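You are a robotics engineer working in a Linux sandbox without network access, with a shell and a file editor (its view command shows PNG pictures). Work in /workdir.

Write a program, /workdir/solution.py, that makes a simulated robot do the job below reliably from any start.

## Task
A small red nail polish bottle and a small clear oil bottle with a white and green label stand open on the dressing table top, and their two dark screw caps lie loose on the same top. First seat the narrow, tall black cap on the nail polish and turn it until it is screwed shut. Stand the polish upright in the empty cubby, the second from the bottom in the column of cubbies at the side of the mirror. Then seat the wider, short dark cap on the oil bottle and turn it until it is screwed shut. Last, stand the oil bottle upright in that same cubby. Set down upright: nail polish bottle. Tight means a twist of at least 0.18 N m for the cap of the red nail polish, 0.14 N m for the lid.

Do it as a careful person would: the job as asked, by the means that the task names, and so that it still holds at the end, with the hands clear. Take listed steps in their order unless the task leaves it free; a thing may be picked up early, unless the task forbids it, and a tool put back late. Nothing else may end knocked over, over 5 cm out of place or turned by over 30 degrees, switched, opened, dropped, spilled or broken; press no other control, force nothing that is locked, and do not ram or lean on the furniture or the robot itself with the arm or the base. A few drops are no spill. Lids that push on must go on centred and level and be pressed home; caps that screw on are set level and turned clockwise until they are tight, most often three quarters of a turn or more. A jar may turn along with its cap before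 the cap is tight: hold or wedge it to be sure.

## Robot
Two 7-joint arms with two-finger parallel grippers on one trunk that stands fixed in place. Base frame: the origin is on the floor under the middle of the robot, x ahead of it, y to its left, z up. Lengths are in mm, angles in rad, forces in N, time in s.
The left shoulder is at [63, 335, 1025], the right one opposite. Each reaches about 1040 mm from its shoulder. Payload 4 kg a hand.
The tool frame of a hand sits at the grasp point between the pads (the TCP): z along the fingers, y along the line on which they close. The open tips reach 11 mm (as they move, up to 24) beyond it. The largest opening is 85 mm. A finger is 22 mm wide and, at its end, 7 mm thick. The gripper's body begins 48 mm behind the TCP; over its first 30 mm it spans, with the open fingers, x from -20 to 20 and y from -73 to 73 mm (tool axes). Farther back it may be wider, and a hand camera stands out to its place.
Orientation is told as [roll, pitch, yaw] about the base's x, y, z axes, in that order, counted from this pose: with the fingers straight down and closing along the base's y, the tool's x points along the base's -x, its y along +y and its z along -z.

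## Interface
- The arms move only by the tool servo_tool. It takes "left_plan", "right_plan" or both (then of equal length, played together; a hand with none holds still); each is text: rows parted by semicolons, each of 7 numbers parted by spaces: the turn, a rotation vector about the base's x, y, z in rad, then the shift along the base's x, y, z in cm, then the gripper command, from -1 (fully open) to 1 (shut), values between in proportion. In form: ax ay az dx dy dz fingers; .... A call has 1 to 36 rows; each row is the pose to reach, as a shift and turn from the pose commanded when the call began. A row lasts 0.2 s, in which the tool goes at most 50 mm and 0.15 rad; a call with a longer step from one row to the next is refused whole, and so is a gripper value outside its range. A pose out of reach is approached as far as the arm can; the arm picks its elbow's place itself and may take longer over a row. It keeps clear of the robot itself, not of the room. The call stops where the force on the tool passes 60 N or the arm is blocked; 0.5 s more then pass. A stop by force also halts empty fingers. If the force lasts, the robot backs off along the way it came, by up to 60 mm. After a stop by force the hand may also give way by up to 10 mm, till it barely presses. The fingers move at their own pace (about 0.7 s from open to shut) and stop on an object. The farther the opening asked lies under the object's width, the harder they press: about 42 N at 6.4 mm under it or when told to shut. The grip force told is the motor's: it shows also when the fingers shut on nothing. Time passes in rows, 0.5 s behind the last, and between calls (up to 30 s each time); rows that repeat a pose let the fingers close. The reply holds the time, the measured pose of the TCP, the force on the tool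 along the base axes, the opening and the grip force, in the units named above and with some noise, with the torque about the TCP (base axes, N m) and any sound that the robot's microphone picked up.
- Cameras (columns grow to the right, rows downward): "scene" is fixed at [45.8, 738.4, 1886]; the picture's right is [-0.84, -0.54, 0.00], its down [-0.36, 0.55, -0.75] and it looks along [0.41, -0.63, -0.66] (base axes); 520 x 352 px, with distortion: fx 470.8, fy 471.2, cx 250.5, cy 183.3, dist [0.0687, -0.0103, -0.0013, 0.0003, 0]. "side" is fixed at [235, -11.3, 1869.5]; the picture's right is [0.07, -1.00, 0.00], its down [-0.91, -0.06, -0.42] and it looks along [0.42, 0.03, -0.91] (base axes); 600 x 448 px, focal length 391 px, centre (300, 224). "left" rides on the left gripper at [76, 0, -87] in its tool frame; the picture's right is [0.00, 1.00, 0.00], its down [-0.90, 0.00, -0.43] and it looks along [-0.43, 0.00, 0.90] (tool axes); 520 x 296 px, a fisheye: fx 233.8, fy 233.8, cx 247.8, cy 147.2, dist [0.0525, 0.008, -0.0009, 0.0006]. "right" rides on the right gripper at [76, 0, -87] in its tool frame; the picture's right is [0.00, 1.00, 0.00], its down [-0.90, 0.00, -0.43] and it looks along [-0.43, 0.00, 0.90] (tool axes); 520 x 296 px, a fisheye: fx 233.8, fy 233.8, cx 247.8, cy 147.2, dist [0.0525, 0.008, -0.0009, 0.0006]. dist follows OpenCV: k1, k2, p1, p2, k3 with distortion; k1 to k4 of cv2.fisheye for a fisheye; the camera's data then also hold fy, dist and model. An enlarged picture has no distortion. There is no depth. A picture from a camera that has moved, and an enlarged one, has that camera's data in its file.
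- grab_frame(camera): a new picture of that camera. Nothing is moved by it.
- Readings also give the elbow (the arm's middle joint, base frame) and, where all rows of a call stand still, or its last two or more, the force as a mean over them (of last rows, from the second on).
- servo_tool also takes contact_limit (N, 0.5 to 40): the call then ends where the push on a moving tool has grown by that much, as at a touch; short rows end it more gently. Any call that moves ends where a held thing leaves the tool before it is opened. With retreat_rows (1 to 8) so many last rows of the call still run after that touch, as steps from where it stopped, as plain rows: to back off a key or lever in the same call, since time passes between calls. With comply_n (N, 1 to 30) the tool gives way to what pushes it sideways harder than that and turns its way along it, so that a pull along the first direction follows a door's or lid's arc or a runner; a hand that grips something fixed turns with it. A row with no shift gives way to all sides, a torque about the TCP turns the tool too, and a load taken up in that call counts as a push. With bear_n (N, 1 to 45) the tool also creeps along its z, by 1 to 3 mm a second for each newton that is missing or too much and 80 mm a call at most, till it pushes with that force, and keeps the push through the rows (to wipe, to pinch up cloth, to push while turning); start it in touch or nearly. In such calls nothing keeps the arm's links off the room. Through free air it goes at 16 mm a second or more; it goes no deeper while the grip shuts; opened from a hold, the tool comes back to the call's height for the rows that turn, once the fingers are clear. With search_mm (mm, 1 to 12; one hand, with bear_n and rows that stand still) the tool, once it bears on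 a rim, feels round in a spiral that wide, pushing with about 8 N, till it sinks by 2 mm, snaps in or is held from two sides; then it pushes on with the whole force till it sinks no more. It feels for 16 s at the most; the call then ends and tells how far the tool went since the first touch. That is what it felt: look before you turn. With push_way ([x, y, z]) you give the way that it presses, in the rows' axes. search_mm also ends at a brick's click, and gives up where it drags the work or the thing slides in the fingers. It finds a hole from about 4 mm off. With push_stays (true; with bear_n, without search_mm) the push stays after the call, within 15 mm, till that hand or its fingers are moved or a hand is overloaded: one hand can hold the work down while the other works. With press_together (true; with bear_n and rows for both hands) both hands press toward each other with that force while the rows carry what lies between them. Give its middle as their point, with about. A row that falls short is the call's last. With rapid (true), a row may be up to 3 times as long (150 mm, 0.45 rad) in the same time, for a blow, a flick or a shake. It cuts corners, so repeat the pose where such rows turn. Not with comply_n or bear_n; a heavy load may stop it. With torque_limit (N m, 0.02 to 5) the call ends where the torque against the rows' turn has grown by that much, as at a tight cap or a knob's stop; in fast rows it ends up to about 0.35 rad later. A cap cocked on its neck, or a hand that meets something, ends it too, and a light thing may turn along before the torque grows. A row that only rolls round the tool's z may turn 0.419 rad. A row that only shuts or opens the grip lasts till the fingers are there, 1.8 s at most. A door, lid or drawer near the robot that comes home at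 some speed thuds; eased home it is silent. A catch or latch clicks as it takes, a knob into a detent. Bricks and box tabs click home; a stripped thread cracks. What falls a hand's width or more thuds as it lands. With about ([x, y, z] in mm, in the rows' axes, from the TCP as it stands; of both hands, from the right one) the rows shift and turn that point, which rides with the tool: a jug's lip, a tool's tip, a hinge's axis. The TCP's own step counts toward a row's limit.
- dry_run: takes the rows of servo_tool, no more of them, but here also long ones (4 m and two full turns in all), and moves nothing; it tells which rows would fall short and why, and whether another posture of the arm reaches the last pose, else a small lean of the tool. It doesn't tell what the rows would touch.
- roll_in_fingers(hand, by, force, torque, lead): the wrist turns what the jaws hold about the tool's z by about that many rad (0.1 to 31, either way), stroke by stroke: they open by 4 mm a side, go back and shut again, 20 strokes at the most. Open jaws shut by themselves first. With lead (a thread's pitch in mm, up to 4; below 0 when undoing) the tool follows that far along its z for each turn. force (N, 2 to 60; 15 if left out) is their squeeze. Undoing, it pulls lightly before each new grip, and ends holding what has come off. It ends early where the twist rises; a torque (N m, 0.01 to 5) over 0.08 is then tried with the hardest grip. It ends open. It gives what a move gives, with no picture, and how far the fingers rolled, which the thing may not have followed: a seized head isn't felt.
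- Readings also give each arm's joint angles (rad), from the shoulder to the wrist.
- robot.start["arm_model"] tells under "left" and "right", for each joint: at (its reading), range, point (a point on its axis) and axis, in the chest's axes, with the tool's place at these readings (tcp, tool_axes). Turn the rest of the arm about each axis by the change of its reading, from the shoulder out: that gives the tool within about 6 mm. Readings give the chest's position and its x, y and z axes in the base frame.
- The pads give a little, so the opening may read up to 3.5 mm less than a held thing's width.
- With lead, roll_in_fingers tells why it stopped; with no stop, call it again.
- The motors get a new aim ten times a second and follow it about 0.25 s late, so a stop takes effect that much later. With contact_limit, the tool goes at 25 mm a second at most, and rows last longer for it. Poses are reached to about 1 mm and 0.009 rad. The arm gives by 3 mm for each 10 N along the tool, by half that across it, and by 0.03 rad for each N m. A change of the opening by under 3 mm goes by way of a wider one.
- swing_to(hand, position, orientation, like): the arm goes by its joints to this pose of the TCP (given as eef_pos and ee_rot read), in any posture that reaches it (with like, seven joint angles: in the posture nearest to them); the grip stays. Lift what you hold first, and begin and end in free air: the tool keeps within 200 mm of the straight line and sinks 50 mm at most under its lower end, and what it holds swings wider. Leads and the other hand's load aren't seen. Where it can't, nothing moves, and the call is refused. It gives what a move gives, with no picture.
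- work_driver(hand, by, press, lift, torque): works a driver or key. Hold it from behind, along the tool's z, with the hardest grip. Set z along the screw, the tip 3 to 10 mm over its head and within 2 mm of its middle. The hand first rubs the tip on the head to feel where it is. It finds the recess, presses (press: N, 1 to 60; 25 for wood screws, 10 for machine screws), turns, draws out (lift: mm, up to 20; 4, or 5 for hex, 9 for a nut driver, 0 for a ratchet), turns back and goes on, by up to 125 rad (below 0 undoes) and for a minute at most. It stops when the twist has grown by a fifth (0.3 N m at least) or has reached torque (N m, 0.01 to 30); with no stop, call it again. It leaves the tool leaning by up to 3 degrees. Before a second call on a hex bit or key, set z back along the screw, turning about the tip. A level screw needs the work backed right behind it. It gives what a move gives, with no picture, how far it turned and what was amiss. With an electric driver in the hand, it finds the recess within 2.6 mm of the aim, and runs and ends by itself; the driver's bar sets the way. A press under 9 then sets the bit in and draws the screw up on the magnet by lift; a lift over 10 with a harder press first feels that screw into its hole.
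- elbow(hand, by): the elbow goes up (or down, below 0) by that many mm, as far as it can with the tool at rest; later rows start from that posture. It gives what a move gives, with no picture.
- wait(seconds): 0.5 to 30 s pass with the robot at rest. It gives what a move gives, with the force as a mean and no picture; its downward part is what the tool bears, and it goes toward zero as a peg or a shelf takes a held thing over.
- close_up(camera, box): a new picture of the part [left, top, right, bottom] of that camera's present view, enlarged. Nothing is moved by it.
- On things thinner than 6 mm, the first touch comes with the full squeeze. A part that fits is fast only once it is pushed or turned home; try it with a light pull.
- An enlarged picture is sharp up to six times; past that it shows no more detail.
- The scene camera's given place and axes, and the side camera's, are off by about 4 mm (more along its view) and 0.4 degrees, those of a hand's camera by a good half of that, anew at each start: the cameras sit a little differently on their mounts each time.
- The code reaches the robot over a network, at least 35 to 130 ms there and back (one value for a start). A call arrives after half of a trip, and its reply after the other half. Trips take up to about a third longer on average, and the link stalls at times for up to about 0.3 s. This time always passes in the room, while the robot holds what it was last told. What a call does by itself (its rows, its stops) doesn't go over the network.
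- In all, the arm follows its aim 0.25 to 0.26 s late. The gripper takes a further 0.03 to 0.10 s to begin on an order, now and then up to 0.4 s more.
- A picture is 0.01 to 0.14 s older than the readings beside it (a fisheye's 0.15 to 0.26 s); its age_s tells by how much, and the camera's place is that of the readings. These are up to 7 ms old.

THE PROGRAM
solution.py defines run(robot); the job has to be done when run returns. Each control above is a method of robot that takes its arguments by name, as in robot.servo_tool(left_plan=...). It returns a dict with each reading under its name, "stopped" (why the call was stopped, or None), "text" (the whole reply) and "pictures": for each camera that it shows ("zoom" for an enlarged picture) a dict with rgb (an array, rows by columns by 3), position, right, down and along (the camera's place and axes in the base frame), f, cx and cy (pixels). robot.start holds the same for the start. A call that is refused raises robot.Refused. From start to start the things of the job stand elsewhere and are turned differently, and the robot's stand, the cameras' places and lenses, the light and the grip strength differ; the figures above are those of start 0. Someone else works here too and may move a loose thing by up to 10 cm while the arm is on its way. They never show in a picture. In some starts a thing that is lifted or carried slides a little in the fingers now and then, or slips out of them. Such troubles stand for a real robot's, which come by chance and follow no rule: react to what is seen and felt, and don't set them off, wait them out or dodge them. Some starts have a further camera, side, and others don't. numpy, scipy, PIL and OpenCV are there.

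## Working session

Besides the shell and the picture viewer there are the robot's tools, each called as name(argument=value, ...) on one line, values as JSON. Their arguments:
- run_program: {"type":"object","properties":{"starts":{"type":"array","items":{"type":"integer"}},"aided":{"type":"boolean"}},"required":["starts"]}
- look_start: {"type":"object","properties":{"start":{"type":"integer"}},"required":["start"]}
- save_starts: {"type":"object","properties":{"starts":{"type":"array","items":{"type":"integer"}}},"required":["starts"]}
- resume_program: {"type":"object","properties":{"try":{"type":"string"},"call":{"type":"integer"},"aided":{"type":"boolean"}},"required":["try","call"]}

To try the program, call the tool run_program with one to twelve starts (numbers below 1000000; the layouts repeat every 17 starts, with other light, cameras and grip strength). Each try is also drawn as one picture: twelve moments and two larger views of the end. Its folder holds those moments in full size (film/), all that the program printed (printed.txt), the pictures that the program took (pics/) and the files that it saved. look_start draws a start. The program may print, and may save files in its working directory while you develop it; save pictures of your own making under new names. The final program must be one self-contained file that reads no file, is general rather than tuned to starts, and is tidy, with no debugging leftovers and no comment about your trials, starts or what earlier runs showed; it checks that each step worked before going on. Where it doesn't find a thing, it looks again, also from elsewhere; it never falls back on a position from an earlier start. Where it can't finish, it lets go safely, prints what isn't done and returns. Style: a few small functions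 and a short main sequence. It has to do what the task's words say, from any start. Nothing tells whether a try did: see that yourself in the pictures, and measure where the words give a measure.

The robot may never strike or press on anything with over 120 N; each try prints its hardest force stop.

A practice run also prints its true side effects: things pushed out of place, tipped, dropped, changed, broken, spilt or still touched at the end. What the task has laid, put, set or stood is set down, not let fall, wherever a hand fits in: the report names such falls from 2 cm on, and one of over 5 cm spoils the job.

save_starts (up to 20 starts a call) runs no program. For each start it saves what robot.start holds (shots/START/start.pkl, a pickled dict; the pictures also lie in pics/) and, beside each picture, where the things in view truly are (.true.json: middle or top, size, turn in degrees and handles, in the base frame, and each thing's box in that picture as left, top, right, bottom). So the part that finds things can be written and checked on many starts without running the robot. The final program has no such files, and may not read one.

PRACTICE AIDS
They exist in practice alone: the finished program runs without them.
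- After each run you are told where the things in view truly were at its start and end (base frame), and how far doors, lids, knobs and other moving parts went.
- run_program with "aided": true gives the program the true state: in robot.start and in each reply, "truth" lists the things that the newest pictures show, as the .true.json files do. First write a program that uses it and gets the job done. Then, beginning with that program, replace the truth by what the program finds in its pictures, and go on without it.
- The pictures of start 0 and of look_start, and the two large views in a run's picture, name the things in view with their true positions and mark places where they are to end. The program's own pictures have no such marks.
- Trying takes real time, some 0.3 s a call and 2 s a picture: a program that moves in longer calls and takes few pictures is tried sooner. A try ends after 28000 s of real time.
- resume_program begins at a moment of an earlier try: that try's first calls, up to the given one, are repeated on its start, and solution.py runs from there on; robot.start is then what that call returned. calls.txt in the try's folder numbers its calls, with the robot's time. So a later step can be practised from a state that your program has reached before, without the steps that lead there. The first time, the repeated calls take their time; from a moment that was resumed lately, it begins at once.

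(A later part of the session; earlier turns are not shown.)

```bash
cd /workdir && cat src/a_head.py src/b_vision.py src/b_vision2.py
```

```text
"""Screw the caps on the nail polish and the oil bottle and stand both in the empty cubby.

Lengths are in mm. All work is done in the dresser's frame: origin on the floor under the
middle of the cubby, x toward the wall, y toward the mirror, z up.
"""
import contextlib
import functools
import itertools
import warnings
from dataclasses import dataclass, field, replace

import cv2
import numpy as np
from scipy.optimize import minimize
from scipy.spatial import KDTree
from scipy.spatial.distance import cdist
from scipy.spatial.transform import Rotation as Rot

warnings.filterwarnings("ignore", "Gimbal lock")

UP = np.array([0.0, 0.0, 1.0])
TINTS = np.float32([[0.3, 3, 0], [0.4, -3, -2], [0.3, 0, 2]])  # brightness, redness, blueness
NOTHING = np.empty((0, 3))
FINGERS_DOWN = np.diag([-1.0, 1.0, -1.0])

# The dresser's measures.
TOP, SHELF, CEILING = 750.0, 1078.0, 1284.0
FRONT, HUTCH, WALL = -369.0, -69.0, 71.0
RIGHT, LEFT, HALF_CUBBY = -118.0, 682.0, 102.0
TOP_EDGES = [((FRONT, RIGHT, TOP), (FRONT, LEFT, TOP)),
             ((FRONT, RIGHT, TOP), (HUTCH, RIGHT, TOP)),
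             ((FRONT, LEFT, TOP), (HUTCH, LEFT, TOP))]
CUBBY_EDGES = ([((HUTCH, y, 910), (HUTCH, y, 1400)) for y in (RIGHT, -HALF_CUBBY, HALF_CUBBY, -RIGHT)]
               + [((HUTCH, -HALF_CUBBY, z), (HUTCH, HALF_CUBBY, z))
                  for z in (SHELF - 16, SHELF, CEILING, CEILING + 16)])
FURNITURE = np.array([  # boxes, low and high corner
    [(FRONT, RIGHT, 0), (WALL, LEFT, TOP)],
    [(HUTCH, RIGHT, 890), (WALL, LEFT, SHELF)],
    [(HUTCH, RIGHT, CEILING), (WALL, LEFT, 2500)],
    [(HUTCH, HALF_CUBBY, 890), (WALL, LEFT, 2500)],
    [(HUTCH, RIGHT, 0), (WALL, -HALF_CUBBY, 2500)],
    [(HUTCH, LEFT - 16, 0), (WALL, LEFT, 2500)],
    [(WALL - 16, -3000, 0), (3000, 3000, 2500)]]) + [(-14, -14, 0), (14, 14, 0)]

# The robot's measures.
UPPER_ARM, FOREARM, HAND = 420.8, 314.4, 309.5
JOINT_LOW = np.array([-1.6, -2.19, -3.05, 0.15, -3.05, -2.04, -3.05])
JOINT_HIGH = np.array([1.6, 2.19, 3.05, 2.53, 3.05, 2.04, 3.05])
PARKED = np.array([-0.2, -0.3, 0.0, 1.95, 0.0, 1.45, 0.0])
FINGER_ROW = 180  # the fingers hide a hand camera's picture below it
PAD_DEPTH = 10.0  # from the fingertips to the axis of what they hold
HOLD_DIPS = (10, 22)
STROKE = 90.0  # degrees that a cap is turned between two grips


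class Failed(Exception):
    """A step did not work."""


@dataclass(eq=False)
class Thing:
    """A round thing with a shape of (height, radius); once seen, it rests on the point 'foot'."""
    name: str
    shape: list
    tint: tuple  # weights of log red, green and blue that set it off from the wood
    least_fit: float  # how well it must fit a close-up
    reddest: float = 0.4  # the most that log red exceeds log green on its body
    grip_height: float = 0.0
    cap: "Thing" = None
    seat: float = 0.0  # the height of its cap's lower edge when shut
    twist: float = 0.0  # N m that make its cap tight
    capped: bool = False
    tight: bool = False
    foot: np.ndarray = None
    axis: np.ndarray = field(default_factory=UP.copy)  # from its bottom to its top
    lost_at: np.ndarray = None  # where a hand lost it, so that it may have fallen over

    @property
    def profile(self):
        if not self.capped:
            return self.shape
        return ([ring for ring in self.shape if ring[0] < self.seat]
                + [(self.seat + height, radius) for height, radius in self.cap.shape])

    @property
    def height(self):
        return self.profile[-1][0]

    @property
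    def width(self):
        return 2 * max(radius for _, radius in self.profile)

    @property
    def lies(self):
        return abs(self.axis[2]) < 0.5

    @property
    def upright(self):
        return self.axis[2] > 0.5

    @property
    def middle(self):
        return UP * (self.width if self.lies else self.height) / 2

    @property
    def shelved(self):
        return self.foot is not None and self.foot[2] == SHELF

    def at(self, foot, axis=UP):
        return replace(self, foot=foot, axis=axis)

    def surface(self, spacing, sides):
        """Points all over it, from its middle and with its axis as z, as (ring, side, 3)."""
        heights = np.linspace(0, self.height, 2 + int(self.height / spacing))[:, None]
        radii, angles = np.interp(heights, *zip(*self.profile)), np.arange(sides) * 2 * np.pi / sides
        return np.dstack([radii * np.cos(angles), radii * np.sin(angles), heights - self.height / 2 + 0 * angles])

    @property
    def points(self):
        """Points all over it, from its foot."""
        return self.middle + Rot.align_vectors(self.axis, UP)[0].apply(self.surface(9, 12).reshape(-1, 3))

    def guises(self, step):
        """It in every way that it may rest, lying every 'step' degrees; also with and without a cap in doubt."""
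        axes = [UP] + ([] if self.cap else [-UP]) + [turn_z(heading)[0] for heading in range(0, 360, step)]
        doubt = self.cap and not self.tight and (self.capped or self.cap.lost_at is not None)
        return [replace(self, axis=axis, capped=capped)
                for axis in axes for capped in ((False, True) if doubt else (self.capped,))]


def make_bottles():
    red, brown, dark = (2, -2, 0), (8, -10, 2), (-4, 0, 1.5)
    polish = [(0, 12.5), (1.5, 13.5), (22, 13.5), (26.5, 11.3), (30, 5), (39, 5)]
    oil = [(0, 14.5), (2, 16), (44, 16), (58, 9.2), (60, 10.6), (62, 9), (79.5, 9)]
    tall_cap = Thing("tall cap", [(0, 8.8), (26.5, 6.9), (28, 5.6)], dark, 0.42, grip_height=23)
    short_cap = Thing("short cap", [(0, 11.8), (16, 11.6), (18, 10)], dark, 0.42)
    return [Thing("nail polish", polish, red, 0.45, reddest=9, cap=tall_cap, seat=31, twist=0.18),
            Thing("oil bottle", oil, brown, 0.33, grip_height=28, cap=short_cap, seat=65.5, twist=0.14)]


# ---------------------------------------------------------------- pictures

def unit(v):
    return v / np.linalg.norm(v, axis=-1, keepdims=True)


def turn_z(degrees):
    cos, sin = np.cos(np.radians(degrees)), np.sin(np.radians(degrees))
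    return np.array([[cos, -sin, 0], [sin, cos, 0], [0, 0, 1]])


def seen_from(pic, origin, axes):
    """The picture with its camera's place and axes told in another frame."""
    return dict(pic, position=(pic["position"] - origin) @ axes,
                **{axis: pic[axis] @ axes for axis in ("right", "down", "along")})


def project(pic, points):
    """Pixels of points; those behind the camera land far outside the picture."""
    c = (points - pic["position"]) @ np.column_stack([pic["right"], pic["down"], pic["along"]])
    off, depth = np.hypot(c[..., 0], c[..., 1]) + 1e-9, np.maximum(c[..., 2], 1e-3)
    if pic.get("model") == "fisheye":
        radius, k = np.arctan2(off, depth), pic["dist"][:4]
    else:
        radius, k = off / depth, pic.get("dist", [0.0])[:2]
    radius = radius * np.polyval([*k[::-1], 1], np.minimum(radius, 1.6) ** 2)
    return c[..., :2] * (radius / off)[..., None] * pic["f"] + [pic["cx"], pic["cy"]]


def sample(image, pixels):
    """The image at a grid of pixels, and which of them lie inside it."""
    u, v = np.clip(np.moveaxis(pixels, -1, 0), -9, 9999).astype(np.float32)
    inside = (u > 1) & (v > 1) & (u < image.shape[1] - 2) & (v < image.shape[0] - 2)
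    return cv2.remap(image, u, v, cv2.INTER_LINEAR, borderMode=cv2.BORDER_REPLICATE), inside


def log_colour(rgb):
    return np.log(rgb.astype(np.float32) + 6)


def edge_field(image, blur, faint):
    """Per pixel (cos, sin) of twice the edge's angle, scaled toward 1 for edges over 'faint'."""
    image = np.atleast_3d(cv2.GaussianBlur(image, (0, 0), blur))
    gy, gx = np.gradient(image, axis=(0, 1))
    edges = np.dstack([(gx * gx - gy * gy).mean(2), 2 * (gx * gy).mean(2)])
    return edges / (np.linalg.norm(edges, axis=2, keepdims=True) + faint ** 2)


def agreement(edges, across):
    """1 where sampled edges are strong and lie square to the ways 'across', down to -1."""
    x, y = np.moveaxis(across, -1, 0)
    return edges[..., 0] * (x * x - y * y) + edges[..., 1] * 2 * x * y


def is_wood(colour):
    red, blue = colour[..., 0] - colour[..., 1], colour[..., 2] - colour[..., 1]
    return (abs(red + 0.04) < 0.2) & (blue < -0.04) & (blue > -0.6)


# ---------------------------------------------------------------- finding the dresser

def rough_dresser_pose(pics, cell=5.0):
    """The pose (x, y, degrees) at which the top's outline and colour fit the pictures best."""
    y, x = np.mgrid[-1300:1300:cell, -300:1700:cell]
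    plane = np.dstack([x, y, np.full_like(x, TOP)])
    features = np.zeros(x.shape + (3,), np.float32)
    for pic in pics:
        colour, inside = sample(log_colour(pic["rgb"]), project(pic, plane))
        features += np.dstack([edge_field(colour, 1.2, 0.03), is_wood(colour) - 0.5]) * inside[..., None]
    middle, half = np.array([(FRONT + HUTCH) / 2, (RIGHT + LEFT) / 2, 0]), 92
    y, x = np.mgrid[-half:half + 1, -half:half + 1] * cell
    found = []
    for degrees in range(-100, 101, 2):
        local = np.dstack([x, y, 0 * x]) @ turn_z(degrees) + middle
        top = (local[..., 0] > FRONT) & (local[..., 1] > RIGHT) & (local[..., 1] < LEFT)
        template = np.dstack([edge_field(top.astype(np.float32), 1.2, 0.15), top * 0.08])
        template *= (local[..., :1] < HUTCH)
        scores = cv2.matchTemplate(features, template.astype(np.float32), cv2.TM_CCORR)
        _, score, _, (col, row) = cv2.minMaxLoc(scores)
        origin = plane[row + half, col + half] - turn_z(degrees) @ middle
        found.append((score, (origin[0], origin[1], degrees)))
    return np.array(max(found)[1])


def edge_agreement(pics, fields, edges, pose):
    """How well edges of the dresser at this pose lie on edges of the pictures, from 0 to 1."""
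    ends = np.array(edges) @ turn_z(pose[2]).T + [pose[0], pose[1], 0]
    points = np.concatenate([np.linspace(a, b, int(np.linalg.norm(b - a) / 6)) for a, b in ends])
    ways = np.concatenate([[unit(b - a)] * int(np.linalg.norm(b - a) / 6) for a, b in ends])
    total = count = 0
    for pic, image in zip(pics, fields):
        pixels = project(pic, points)
        seen, inside = sample(image, pixels[None])
        total -= (agreement(seen, unit(project(pic, points + ways) - pixels + 1e-9)) * inside).sum()
        count += inside.sum()
    return total / (count + 100)


def fit_dresser(pics, pose, blurs=(2.0, 1.0)):
    """The pose near a rough one at which the dresser's edges fit best, and how well."""
    for blur in blurs:
        fields = [edge_field(log_colour(pic["rgb"]), blur, 0.08 / blur) for pic in pics]
        simplex = pose + np.vstack([np.zeros(3), np.diag([2, 2, 0.3]) * blur])
        best = minimize(lambda p: -edge_agreement(pics, fields, TOP_EDGES + CUBBY_EDGES, p), pose,
                        method="Nelder-Mead", options=dict(initial_simplex=simplex, xatol=0.05))
        pose = best.x
    return -best.fun, pose


# ---------------------------------------------------------------- finding the things

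def outline(thing, cosine):
    """Points and outward ways of a thing's outline and near rim, seen along its x at an angle to its axis."""
    cosine = np.copysign(max(abs(cosine), 0.3), cosine)
    lean = np.sqrt(1 - cosine ** 2) / cosine
    rings = thing.surface(0.7, 72)
    points, flat = rings.reshape(-1, 3), np.array([[1, 0], [0, 1], [lean, 0]])
    outside = (cdist(points @ flat, (rings[:, 0] * UP) @ flat) - rings[:, 0, 0]).min(1)
    points = np.vstack([points[np.argsort(-outside)[:(outside > -0.05).sum()]], rings[-1 if cosine > 0 else 0]])
    cells = np.round(points @ flat * [cosine, 1] / (thing.height + thing.width) * 30)
    points = points[np.unique(cells, axis=0, return_index=True)[1]]
    return points, unit(points[:, :2] @ flat.T)


def match(pic, thing, feet, blur):
    """For each foot: how well the thing would fit the picture there, and how much of it is in view."""
    middles, axis = feet + thing.middle, thing.axis
    rays = middles - pic["position"]
    scale = pic["f"] / np.median(np.linalg.norm(rays, axis=1))
    points, ways = outline(thing, -np.median(unit(rays) @ axis))
    aside = unit(np.cross(axis, rays))
    frames = np.stack([np.cross(aside, axis), aside, axis + 0 * aside], 1)
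    pixels = project(pic, middles[:, None] + points @ frames)
    outward = unit(project(pic, middles[:, None] + (points + ways) @ frames) - pixels + 1e-9)
    colour = log_colour(pic["rgb"])
    edges, inside = sample(edge_field(colour @ TINTS, blur * scale, 0.05 / (blur * scale)), pixels)
    tint, step = cv2.GaussianBlur(colour @ np.float32(thing.tint), (0, 0), scale), outward * 2.5 * scale
    contrast = np.clip(sample(tint, pixels - step)[0] - sample(tint, pixels + step)[0], -1, 1)
    body = project(pic, middles[:, None] + (thing.surface(7, 4)[1:-2] * [0.5, 0.5, 1]).reshape(-1, 3) @ frames)
    too_red = (sample(colour[..., 0] - colour[..., 1], body)[0] > thing.reddest).mean(1)
    fit = (0.8 * agreement(edges, outward) + 0.2 * contrast) * np.minimum(1.3 - too_red, 1)[:, None] ** 2
    return np.array([(fit * inside).mean(1), inside.mean(1)])


def fit_thing(pic, thing, reach):
    """How well the thing fits the picture at best within 'reach' of where it was, and the thing there."""
    feet = thing.foot + level_grid((-reach, reach), (-reach, reach), 0, 0.4).reshape(-1, 3)
    axes = [turn_z(turn) @ thing.axis for turn in (range(-15, 16, 3) if thing.lies else [0])]
    fits = np.array([match(pic, thing.at(None, axis), feet, 0.6)[0] for axis in axes])
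    return fits.max(), thing.at(feet[fits.max(0).argmax()], axes[fits.max(1).argmax()])


def looks_hollow(pic, cap):
    """Whether the upper end of a standing cap is as dark as a hole."""
    grey = log_colour(pic["rgb"]).mean(2)
    end = sample(grey, project(pic, cap.foot + level_grid((-5, 6), (-5, 6), cap.height, 1.0)))[0]
    return np.median(grey) - np.percentile(end, 20) > 1.5


def recognise(pic, thing, reach):
    """How well the thing fits at best in whichever way it rests, and the thing so; as it was, if in doubt."""
    def score(pair):
        fit, seen = pair
        may_be_flipped = seen.lost_at is not None and not seen.cap and not seen.lies
        wrong_end = may_be_flipped and seen.upright == looks_hollow(pic, seen)
        return fit + 0.04 * (seen.axis @ thing.axis > 0.7 and seen.capped == thing.capped) - 0.12 * wrong_end

    feet = thing.foot + level_grid((-reach, reach), (-reach, reach), 0, 1.5).reshape(-1, 3)
    rough = [(match(pic, guise, feet, 1.0)[0], guise) for guise in thing.guises(15)]
    rough.sort(key=lambda pair: pair[1].lies - pair[0].max())
    return max((fit_thing(pic, guise.at(feet[fits.argmax()], guise.axis), 3) for fits, guise in rough[:7]), key=score)


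def level_grid(xs, ys, z, step):
    x, y = np.meshgrid(np.arange(*xs, step), np.arange(*ys, step))
    return np.dstack([x, y, 0 * x + z])


def table_grid(step):
    return level_grid((FRONT + 8, HUTCH + 15), (RIGHT + 8, LEFT - 8), TOP, step)


def grid_fits(pics, thing, grid):
    """How well the thing fits all over a grid, in the pictures of one viewpoint."""
    sums = np.zeros((2,) + grid.shape[:2])
    for pic in pics:
        inside = sample(pic["rgb"], project(pic, grid))[1]
        if inside.any():
            sums[:, inside] += match(pic, thing, grid[inside], 1.4)
    return cv2.dilate(sums[0] / np.maximum(sums[1], 1), np.ones((3, 3))) * 0.9 + sums[0] / np.maximum(sums[1], 1) * 0.1


def find_clutter(pics, things):
    """Points over the table that look like neither wood nor one of the things in any picture."""
    levels = np.array([table_grid(8.0) + UP * height for height in (10, 22, 34, 46)])
    cells, seen, bare = np.concatenate(levels), False, False
    for pic in pics:
        def onto_table(points, camera=pic["position"]):
            return camera + (points - camera) * (camera[2] - TOP) / (camera[2] - points[..., 2:])

        pixels, behind = project(pic, cells), onto_table(cells)
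        tints, inside = sample(log_colour(cv2.blur(pic["rgb"], (3, 3))) @ TINTS, pixels)
        around = sample(log_colour(cv2.medianBlur(pic["rgb"], 91)) @ TINTS, pixels)[0]
        inside &= (behind[..., 0] > FRONT + 8) & (behind[..., 1] > RIGHT + 8) & (behind[..., 1] < LEFT - 8)
        wood = tints[inside & (behind[..., 0] < HUTCH - 50)]
        if len(wood) < 500:
            continue
        off = tints - np.median(wood, axis=0)
        own = onto_table(np.vstack([thing.foot + thing.points for thing in things if thing.foot is not None] + [-UP]))
        seen = seen | inside & (KDTree(own).query(behind)[0] > 11)
        bare = bare | inside & ((np.maximum(off, tints - around)[..., 0] < 0.5)
                                & (abs(off[..., 1]) < 0.35) & (abs(off[..., 2]) < 0.45))
    return levels[np.logical_and.accumulate((seen & ~bare).reshape(levels.shape[:3]))]
```

```bash
cd /workdir && cat src/c_robot.py; sed -n 1,200p src/d_plan.py
```

```text
# ---------------------------------------------------------------- the robot

class Rig:
    """The robot and what it knows of the table, in the dresser's frame."""

    def __init__(self, robot, bottles):
        self.robot, self.reading, self.bottles = robot, dict(robot.start), bottles
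        self.axes, self.origin = np.eye(3), np.zeros(3)
        self.arms = [Arm(self, "left"), Arm(self, "right")]
        self.clutter, self.overview = NOTHING, []
        self.random, self.failures = np.random.default_rng(0), 0

    @property
    def things(self):
        """The bottles, and the caps that are not on them."""
        return self.bottles + [bottle.cap for bottle in self.bottles if not bottle.capped]

    def whim(self):
        """A random addition to the cost of a choice, so that a step that fails is tried in other ways."""
        return self.random.uniform(0, self.failures)

    def call(self, control, **arguments):
        try:
            self.reading.update(getattr(self.robot, control)(**arguments))
        except self.robot.Refused as why:
            raise Failed(f"{control} was refused: {why}") from why
        return self.reading

    def from_base(self, point):
        return (np.asarray(point) - self.origin) @ self.axes

    def reframe(self, pose, pics):
        """Move the frame to a pose (x, y, degrees) within it, and tell the things and pictures in it."""
        origin, axes = np.append(pose[:2], 0), turn_z(pose[2])
        self.origin, self.axes = self.origin + self.axes @ origin, self.axes @ axes
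        for thing in self.things:
            if thing.foot is not None:
                thing.foot = (thing.foot - origin) @ axes
        for pic in pics:
            pic.update(seen_from(pic, origin, axes))

    def other(self, arm):
        return self.arms[arm is self.arms[0]]


class Arm:
    def __init__(self, rig, name):
        self.rig, self.name = rig, name
        side = 1 if name == "right" else -1
        self.signs = np.array([side, 1, -side, 1, -side, 1, -side])
        self.shoulder = np.add(rig.reading["chest position"], rig.reading["arm_model"][name]["point"][1])
        self.opening, self.grip, self.trail = 85.0, None, []
        self.camera = seen_from(rig.reading["pictures"][name], self.point, self.axes)

    def read(self, what):
        return np.array(self.rig.reading[f"{self.name}_{what}"])

    @property
    def point(self):
        return self.rig.from_base(self.read("eef_pos"))

    @property
    def axes(self):
        return self.rig.axes.T @ Rot.from_euler("xyz", self.read("ee_rot")).as_matrix() @ FINGERS_DOWN

    def links(self, postures):
        """Shoulder, elbow, wrist, tool point and tool axes for rows of joint angles."""
        angles = np.atleast_2d(postures) * self.signs
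        upper = Rot.from_matrix(self.rig.axes.T) * Rot.from_euler("ZYZ", angles[:, :3])
        fore = upper * Rot.from_euler("YZ", angles[:, 3:5])
        hand = fore * Rot.from_euler("YZ", angles[:, 5:] + [0, np.pi])
        shoulder = self.rig.from_base(self.shoulder) + 0 * angles[:, :3]
        elbow = shoulder + upper.apply(UP * UPPER_ARM)
        wrist = elbow + fore.apply(UP * FOREARM)
        return shoulder, elbow, wrist, wrist + hand.apply(UP * HAND), hand.as_matrix()

    def postures(self, points, axes, bend):
        """Joint angles, elbow up and wrist bent up (-1) or down (1), or None if out of reach."""
        axes = self.rig.axes @ axes
        wrist = points @ self.rig.axes.T + self.rig.origin - HAND * axes[:, :, 2] - self.shoulder
        cosine = ((wrist ** 2).sum(1) - UPPER_ARM ** 2 - FOREARM ** 2) / (2 * UPPER_ARM * FOREARM)
        if abs(cosine).max() > 1:
            return None
        elbow, swivel = np.arccos(cosine), np.arctan2(wrist[:, 1], wrist[:, 0])
        lean = (np.arctan2(np.hypot(wrist[:, 0], wrist[:, 1]), wrist[:, 2])
                - np.arctan2(FOREARM * np.sin(elbow), UPPER_ARM + FOREARM * cosine))
        fore = Rot.from_euler("ZY", np.column_stack([swivel, lean + elbow]))
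        hand = (fore.inv() * Rot.from_matrix(axes * [-1, -1, 1])).as_euler("ZYZ")
        if bend < 0:
            hand = hand * [1, -1, 1] - np.copysign(np.pi, hand) * [1, 0, 1]
        return np.column_stack([swivel, lean, 0 * lean, elbow, hand]) * self.signs

    def play(self, rows, **options):
        """Run rows of (turn, shift) from the present pose; True if the call was stopped."""
        to_base = self.rig.axes
        plan = ";".join(" ".join(f"{v:.4f}" for v in (*to_base @ turn, *to_base @ shift / 10,
                                                      1 - self.opening / 42.5)) for turn, shift in rows)
        return bool(self.rig.call("servo_tool", **{f"{self.name}_plan": plan}, **options)["stopped"])

    def slide(self, shift, turn=np.zeros(3), step=25.0, **options):
        """Shift and turn the tool evenly; True if the call was stopped."""
        count = int(min(35, 1 + max(np.linalg.norm(shift) / step, np.linalg.norm(turn) / 0.12)))
        return self.play([(turn * t, shift * t) for t in np.arange(1, count + 1) / count], **options)

    def move(self, point, axes=None, **options):
        """Go straight to a pose, and make up for it if the hand ends beside it."""
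        for tolerance in (2, 3, 5):
            turn = Rot.from_matrix((self.axes if axes is None else axes) @ self.axes.T).as_rotvec()
            if self.slide(point - self.point, turn, **options):
                raise Failed(f"the {self.name} hand was stopped: {self.rig.reading['stopped']}")
            if np.linalg.norm(self.point - point) < tolerance:
                return
            DEBUG.say('   off', self.name, self.point - point)
        raise Failed(f"the {self.name} hand did not get there")

    def rider(self, point):
        """A function that tells where a point is that moves with the hand from now on."""
        local = (point - self.point) @ self.axes
        return lambda: self.point + self.axes @ local

    def fingers(self, opening):
        self.opening = opening
        self.play([(np.zeros(3), np.zeros(3))] * 2)

    def swing(self, posture):
        *_, point, axes = self.links(posture)
        angles = Rot.from_matrix(self.rig.axes @ axes[0] @ FINGERS_DOWN).as_euler("xyz")
        reply = self.rig.call("swing_to", hand=self.name, orientation=angles.tolist(), like=posture.tolist(),
                              position=(self.rig.axes @ point[0] + self.rig.origin).tolist())
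        if reply["stopped"]:
            raise Failed(f"the {self.name} arm was stopped: {reply['stopped']}")

    def picture(self):
        pic = self.rig.call("grab_frame", camera=self.name)["pictures"][self.name]
        return seen_from(pic, self.rig.origin, self.rig.axes)

    def close_up(self, target, reach):
        """An enlarged picture of what lies within 'reach' of the target."""
        local = (target - self.point) @ self.axes
        rows, columns = self.camera["rgb"].shape[:2]
        half = np.clip(self.camera["f"] * np.arctan(reach / np.linalg.norm(local - self.camera["position"])),
                       30, rows / 2)
        middle = np.clip(project(self.camera, local), half, [columns - half, rows - half])
        box = [int(v) for v in (*middle - half, *middle + half)]
        pic = self.rig.call("close_up", camera=self.name, box=box)["pictures"]["zoom"]
        return seen_from(pic, self.rig.origin, self.rig.axes)


# ---------------------------------------------------------------- room to move

def finger_reach(opening):
    """How far the fingertips stand beyond the tool point."""
    return np.sqrt(57 ** 2 - (opening / 2 - 5) ** 2) - 33.5


def hand_boxes(opening):
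    """Boxes round the fingers, the camera and the housings, in the tool's frame."""
    tip, inner = finger_reach(opening), opening / 2
    finger = [[(-11, inner, tip - 18), (11, inner + 9, tip)],
              [(-11, inner, tip - 40), (11, inner + 13, tip - 18)],
              [(-14, inner, tip - 55), (14, inner + 33, tip - 39)],
              [(-18, 0, -92), (18, 65 + opening / 8, tip - 68)]]
    return np.sort(finger + [np.multiply(box, [1, -1, 1]) for box in finger]
                   + [[(-54, -18, -124), (-31, 18, -86)], [(63, -14, -118), (89, 14, -86)],
                      [(89, -14, -118), (100, 14, -98)], [(37, -48, -170), (82, 48, -142)]], axis=1)


@functools.cache
def hand_points(opening):
    return np.concatenate([list(itertools.product(*(np.linspace(a, b, 2 + int(abs(b - a) / 30))
                                                    for a, b in zip(*box)))) for box in hand_boxes(opening)])


def arm_balls(links):
    """Middles and radii of balls that fill the arm, in each of its postures."""
    shoulder, elbow, wrist, point, axes = links
    balls = np.concatenate([np.linspace(shoulder, elbow, 9), np.linspace(elbow, wrist, 7),
                            np.linspace(wrist, point - 135 * axes[:, :, 2], 7)])
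    return balls.reshape(-1, 3), np.repeat([60, 55, 42], np.multiply([9, 7, 7], len(point)))


def box_gaps(points, boxes):
    """Distance of each point from the nearest box."""
    beyond = np.maximum(np.maximum(boxes[:, 0, :, None] - points.T, points.T - boxes[:, 1, :, None]), 0)
    return np.sqrt(np.square(beyond).sum(1).min(0))


def loose_points(rig, ignore):
    """Points all over the clutter and the things that have been seen, but for the one named."""
    return np.vstack([rig.clutter, -UP] + [thing.foot + thing.points for thing in rig.things
                                           if thing.name != ignore and thing.foot is not None])


def obstacles(arm, other, ignore):
    """Balls, as middles and radii, for the trunk and the other arm in a posture, and for all on the table."""
    rig = arm.rig
    links = rig.other(arm).links(other)
    balls, radii = arm_balls(links)
    hand = links[3] + hand_points(30) @ links[4][0].T
    trunk = rig.from_base(np.linspace([0, 0, 700], [0, 0, 1800], 30))
    loose = loose_points(rig, ignore)
    return [(np.vstack([balls, trunk, hand]), np.concatenate([radii, [40] * len(trunk), [1] * len(hand)])),
            (loose, np.ones(len(loose)))]


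def gaps(arm, postures, opening, other, ignore=None, load=NOTHING):
    """The least distance of the arm and its load from the furniture, the rest of the robot and loose things."""
    *_, point, axes = links = arm.links(postures)
    hand, load = (np.concatenate(point[:, None] + points @ axes.swapaxes(1, 2))
                  for points in (hand_points(round(opening)), load))
    balls, radii = arm_balls(links)
    balls, radii = np.vstack([balls, load]), np.append(radii, np.zeros(len(load)))
    yield min(box_gaps(hand, FURNITURE).min(), (box_gaps(balls, FURNITURE) - radii).min())
    for middles, sizes in obstacles(arm, other, ignore):
        gap = ((cdist(balls, middles) - sizes).min(1) - radii).min()
        step, near = np.nonzero(cdist(point - 70 * axes[:, :, 2], middles) - sizes < 200)
        local = np.einsum("ni,nij->nj", middles[near] - point[step], axes[step])
        yield (box_gaps(local, hand_boxes(opening)) - sizes[near]).min(initial=gap)


def slack(arm, postures, opening, other, ignore=None, load=NOTHING, spare=0.0):
    """1 where the arm has ample room all along the postures, down to 0 where it has none."""
    distances = gaps(arm, postures, opening, other, ignore, load)
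    if postures is None or next(distances) < 1.5 + spare:
        return 0.0
    return float(np.clip((min(distances) - spare - 1) / 10, 0, 1))


def ease(postures):
    """1 where the joints keep well off their stops and the wrist is well bent, down to 0."""
    margin = min((postures - JOINT_LOW).min(), (JOINT_HIGH - postures).min(), abs(postures[:, 5]).min() - 0.15)
    return min((margin - 0.07) / 0.1, 1.0)


def along(arm, poses, bend):
    """Postures along straight moves through the poses, or None if the joints can't follow."""
    points, axes = [], []
    for (p, a), (q, b) in zip(poses, poses[1:] or poses):
        turn = cv2.Rodrigues(b @ a.T)[0].ravel()
        steps = np.linspace(0, 1, 2 + int(max(np.linalg.norm(q - p) / 16, np.linalg.norm(turn) / 0.2)))
        points += [p + (q - p) * step for step in steps]
        axes += [cv2.Rodrigues(turn * step)[0] @ a for step in steps]
    postures = arm.postures(np.array(points), np.array(axes), bend)
    if postures is None or ease(postures) <= 0 or abs(np.diff(postures, axis=0)).max() > 0.5:
        return None
    return postures


def best(options):
    """Of (slack, option) pairs, the first with ample room, else the one with the most."""
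    winner = (0.0, None)
    for option in options:
        if option[0] > winner[0]:
            winner = option
        if winner[0] >= 1:
            break
    return winner


def routes(arm, goal):
    """Free ways by the joints to a posture: the straight one first, then ever wider detours."""
    start, other = arm.read("joint angles"), arm.rig.other(arm).read("joint angles")
    least = np.minimum(list(gaps(arm, np.array([start, goal]), arm.opening, other)), 17) - 1

    def free(a, b):
        postures = np.linspace(a, b, 3 + int(abs(b - a).max() / 0.07))[1:]
        return (arm.links(postures)[3][:, 2].min() > TOP + 70
                and all(gap > limit for gap, limit in zip(gaps(arm, postures, arm.opening, other), least)))

    if free(start, goal):
        yield [start, goal]
    for spread in np.linspace(0.1, 0.8, 300):
        detour = (arm.rig.random.normal(size=(2, 7)) * [1, 0.7, 0, 1, 1, 1, 0.5] - [0, 1, 0, 0, 0, 0, 0]) * spread
        first, second = np.clip([start, goal] + detour, JOINT_LOW + 0.1, JOINT_HIGH - 0.1)
        if free(start, first) and free(second, goal) and free(first, second):
            yield [start, first, second, goal]


def travel(arm, goal):
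    """Swing the empty hand to a posture, in hops short enough to keep to the checked way."""
    for attempt, hop in enumerate((0.9, 0.5, 1.2, 0.3) * 2):
        if all(abs(a - b).max() < limit for a, b, limit
               in zip(arm.links(goal), arm.links(arm.read("joint angles")), (1, 30, 15, 15, 0.05))):
            return
        route = next(itertools.islice(routes(arm, goal), attempt ** 2 // 2, None), None)
        if route is None:
            break
        with contextlib.suppress(Failed):
            for a, b in zip(route, route[1:]):
                for posture in np.linspace(a, b, 2 + int(abs(b - a)[:6].max() / hop))[1:]:
                    arm.swing(posture)
            return
    raise Failed(f"the {arm.name} arm found no free way")


def viewpoint(arm, targets, earlier):
    """A posture from which the hand's camera sees the targets well, away from earlier places."""
    postures = arm.rig.random.uniform([-1.2, -0.5, 0, 0.5, -1.3, 0.3, -2.8], [1.2, 1, 0, 2.3, 1.3, 1.9, 2.8], (20000, 7))
    *_, point, axes = arm.links(postures)
    camera = point + axes @ arm.camera["position"]
    u, v = np.moveaxis(project(arm.camera, (targets - point[:, None]) @ axes), -1, 0)
    rays = camera[:, None] - targets
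    seen = (abs(u - arm.camera["cx"]) < 220) & (v > 15) & (v < FINGER_ROW) & (abs(unit(rays)[..., 2] - 0.73) < 0.23)
    cost = (np.linalg.norm(rays, axis=2).mean(1) / 200 - 8 * seen.mean(1)
            + 0.15 * np.linalg.norm(postures - arm.read("joint angles"), axis=1)
            + 2 * np.exp(-cdist(camera, earlier) / 200).sum(1) + 99 * (point[:, 2] < TOP + 180))
    other = arm.rig.other(arm).read("joint angles")
    for posture in postures[np.argsort(cost)[:300]]:
        if slack(arm, posture, arm.opening, other, spare=40):
            return posture
    raise Failed(f"no place for the {arm.name} hand to look from")


# ---------------------------------------------------------------- choosing grips

def hand_axes(heading, dip):
    """Tool axes for fingers that point along a heading, 'dip' degrees down, the camera on top."""
    cos, sin = np.cos(np.radians(dip)), np.sin(np.radians(dip))
    return turn_z(heading) @ [[sin, 0, cos], [0, -1, 0], [cos, 0, -sin]]


def pad_height(dip):
    """How low the pads can hold a thing with the fingertips clear of the table."""
    return 4 + PAD_DEPTH * np.sin(np.radians(dip)) + 11 * abs(np.cos(np.radians(dip)))


def way_out(point, axes, thing):
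    """Tool points from a grip backward: just clear of the thing, then in free air."""
    short = point - axes[:, 2] * (thing.width / 2 + 42)
    return short, short - 45 * axes[:, 2] * [1, 1, 0] + UP * (70 if point[2] < SHELF else 15)


@dataclass
class Grip:
    """A way to take a thing; with a dip over 90 the hand leans over a lying one, ready to stand it up."""
    arm: Arm
    thing: Thing
    heading: float
    dip: float
    bend: int
    foot: np.ndarray = None

    def __post_init__(self):
        self.aim()

    def aim(self):
```

```bash
cd /workdir && sed -n 200,400p src/d_plan.py
```

```text
    def aim(self):
        """Go by where the thing was last seen."""
        self.foot = self.thing.foot
        if self.thing.lies:
            self.heading += (np.degrees(np.arctan2(*self.thing.axis[1::-1])) - self.heading + 90) % 180 - 90

    @property
    def opening(self):
        return self.thing.width + 16

    @property
    def axes(self):
        return hand_axes(self.heading, self.dip)

    @property
    def point(self):
        thing, ahead = self.thing, 0
        if self.dip > 90:
            ahead = max(thing.grip_height, pad_height(self.dip - 90)) - thing.height / 2
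        pads = turn_z(self.heading) @ [ahead, 0, max(0 if thing.lies else thing.grip_height, pad_height(self.dip))]
        return self.foot + pads - self.axes[:, 2] * (finger_reach(thing.width) - PAD_DEPTH)

    @property
    def poses(self):
        """The tool's way in; from above, it first turns through a stroke."""
        short, free = way_out(self.point, self.axes, self.thing)
        turns = (STROKE / 2, -STROKE / 2) if self.dip == 90 else (0,)
        return [(free, turn_z(turn) @ self.axes) for turn in turns] + [(short, self.axes), (self.point, self.axes)]

    def postures(self):
        return along(self.arm, self.poses, self.bend)

    @property
    def strain(self):
        """How far the joints are from the middle of their ranges."""
        return np.square(self.postures[-1] - [0, 0, 0, 1.4, 0, self.bend, 0]) @ [0, 0, 0, 2, 0.3, 1, 0.2]

    def slack(self, other=PARKED):
        if self.postures is None or not slack(self.arm, self.postures[:1], self.opening, other, spare=16):
            return 0.0
        return min(ease(self.postures), slack(self.arm, self.postures, self.opening, other, self.thing.name))

    def goes_on_as(self, other):
        """Whether the other grip is this one, with hand and thing moved together."""
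        return ((self.arm, self.bend) == (other.arm, other.bend)
                and abs(self.thing.axis @ self.axes - other.thing.axis @ other.axes).max() < 0.05)


def grips(arms, thing, dips=None, other=PARKED, wanted=bool):
    """The possible grips as (slack, grip), those that suit the joints best first."""
    found = [Grip(arm, thing, heading, dip, bend) for arm in arms for bend in (-1, 1)
             for dip in dips or ((50, 80, 115) if thing.lies else (25, 40, 60))
             for heading in range(-180, 180, 180 if thing.lies else 15)]
    found = [grip for grip in found if wanted(grip) and grip.postures is not None]
    for grip in sorted(found, key=lambda grip: grip.strain + grip.arm.rig.whim()):
        if room := grip.slack(other):
            yield room, grip


def carry_way(grip, point, axes, other=PARKED):
    """(slack, poses) of the lowest good way to bring the gripped thing to just over a tool pose."""
    thing, start = grip.thing, grip.point
    load = (thing.points + grip.foot - start) @ grip.axes

    def option(lift):
        if point[2] > SHELF:
            over = point + UP * 30
            way = [(start + UP * lift, grip.axes), (over - 120 * unit(axes[:, 2] * [1, 1, 0]), axes), (over, axes)]
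        else:
            height = max(start[2], point[2]) + lift
            way = [(np.append(start[:2], height), grip.axes), (np.append(point[:2], height), axes)]
        postures = along(grip.arm, [(start + UP * 5, grip.axes)] + way, grip.bend)
        return slack(grip.arm, postures, thing.width, other, thing.name, load), way

    return best(map(option, (30, 60, 105, 160)))


def plan_carry(rig, thing, targets):
    """A grip, a way and a last grip that bring a thing to be as one of the targets; None if there are none."""
    takes = list(grips(rig.arms, thing))

    def options():
        for target in targets if takes else []:
            puts = grips(rig.arms, target, wanted=lambda put: any(take.goes_on_as(put) for _, take in takes))
            pairs = [(min(a, b), take, put) for b, put in puts for a, take in takes if take.goes_on_as(put)]
            pairs.sort(key=lambda pair: (-pair[0], abs(pair[1].heading - pair[2].heading) > 45,
                                         pair[1].strain + pair[2].strain + rig.whim()))
            for room, take, put in pairs[:12]:
                way_room, way = carry_way(take, put.point, put.axes)
                yield min(room, way_room), (take, way, put)

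    return best(options())[1]


def free_places(rig, thing, room=48):
    """The thing upright at places on the table that are well clear of all else, the nearest first."""
    places = level_grid((FRONT + 50, HUTCH - 40), (RIGHT + 50, LEFT - 50), TOP, 35).reshape(-1, 3)
    places = places[cdist(places, loose_points(rig, thing.name)).min(1) > room]
    places = sorted(places, key=lambda place: np.linalg.norm(place - thing.foot) + 30 * rig.whim())
    return [thing.at(place) for place in places]


def plan_standing_up(rig, thing):
    """A carry that stands a fallen thing up or, failing that, lays it so that the next one can."""
    def ready(pose):
        return any(grips(rig.arms, pose, [115])) and plan_carry(rig, pose, free_places(rig, pose)[:24:3])

    poses = (place.at(place.foot, turn_z(heading)[0])
             for place in free_places(rig, thing, 70)[::3] for heading in range(0, 360, 30))
    if not thing.lies:
        return plan_carry(rig, thing, poses)
    return ready(thing) or plan_carry(rig, thing, itertools.islice(filter(ready, poses), 16))


def turning_grips(hold):
    """(slack, grip) for the other hand on the cap as it sits on the held bottle, a whole stroke long."""
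    arm, bottle, holder = hold.arm.rig.other(hold.arm), hold.thing, hold.postures[-1]
    for offset in (0, 30, -30, 60, -60, 90, -90):
        grip = Grip(arm, bottle.cap.at(hold.foot + UP * bottle.seat), hold.heading + offset, 90, 1)
        (free, first), (_, last), *_ = grip.poses
        postures = along(arm, [(free, last), (free, first), (grip.point, first), (grip.point, last)], 1)
        room = slack(arm, postures, bottle.cap.width + 10, holder, bottle.name)
        if room and grip.postures is not None and slack(arm, grip.postures[:1], grip.opening, holder, spare=16):
            yield min(2.5 * room, ease(postures)), grip  # the hands know each other's place well


def holds(rig, places):
    """(slack, hold, turn): grips for holding the bottle from the side at one of the places and turning its cap."""
    for place, dip in itertools.product(places, HOLD_DIPS):
        for room, hold in grips(rig.arms, place, [dip]):
            turn_room, turn = best(turning_grips(hold))
            if min(room, turn_room) > 0.1:
                yield min(room, turn_room), hold, turn


def plan_fetch(hold, turn, cap):
    """(slack, (grip, way)) for taking the cap from above and bringing it over the held bottle."""
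    holder, mouth = hold.postures[-1], turn.point + UP * (hold.thing.height - hold.thing.seat)

    def option(room, take):
        way_room, way = carry_way(take, mouth, turn.poses[0][1], holder)
        return min(room, 2 * way_room), (take, way)

    takes = grips([turn.arm], cap, [90], holder, lambda grip: grip.bend == 1)
    return (1, None) if hold.thing.capped else best(itertools.starmap(option, itertools.islice(takes, 8)))


def places_to_fetch_from(hold, turn):
    """Free places for the cap, out of the holding hand's way, that the turning hand reaches."""
    for place in free_places(hold.arm.rig, hold.thing.cap)[::2]:
        aside = cdist([place.foot], np.linspace(hold.foot, hold.foot - 250 * hold.axes[:, 2])).min()
        if aside > 90 and plan_fetch(hold, turn, place)[0] >= 1:
            yield place


def work_plans(rig, bottle):
    """(slack, (work, carry)): the grips for the work where all stands, or else a carry that makes it possible."""
    clear_of_edges = min(bottle.foot[0] - FRONT, bottle.foot[1] - RIGHT) > 20
    here = []
    for room, hold, turn in holds(rig, [bottle] * bool(clear_of_edges)):
        fetch_room, fetch = plan_fetch(hold, turn, bottle.cap)
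        here.append((room, hold, turn))
        yield 2 * min(room, fetch_room), ((hold, turn, fetch), None)
    for room, hold, turn in [] if bottle.capped else sorted(here, key=lambda plan: -plan[0])[:3]:
        if carry := plan_carry(rig, bottle.cap, places_to_fetch_from(hold, turn)):
            yield 1.5 * room, (None, carry)
    places = free_places(rig, bottle)
    for cap_stays, some in ((True, places[:40:2]), (False, places)):
        for room, hold, turn in holds(rig, some):
            if cap_stays:
                room = min(room, plan_fetch(hold, turn, bottle.cap)[0])
            if room > 0.7 and (carry := plan_carry(rig, bottle, [hold.thing])):
                yield room, (None, carry)
```

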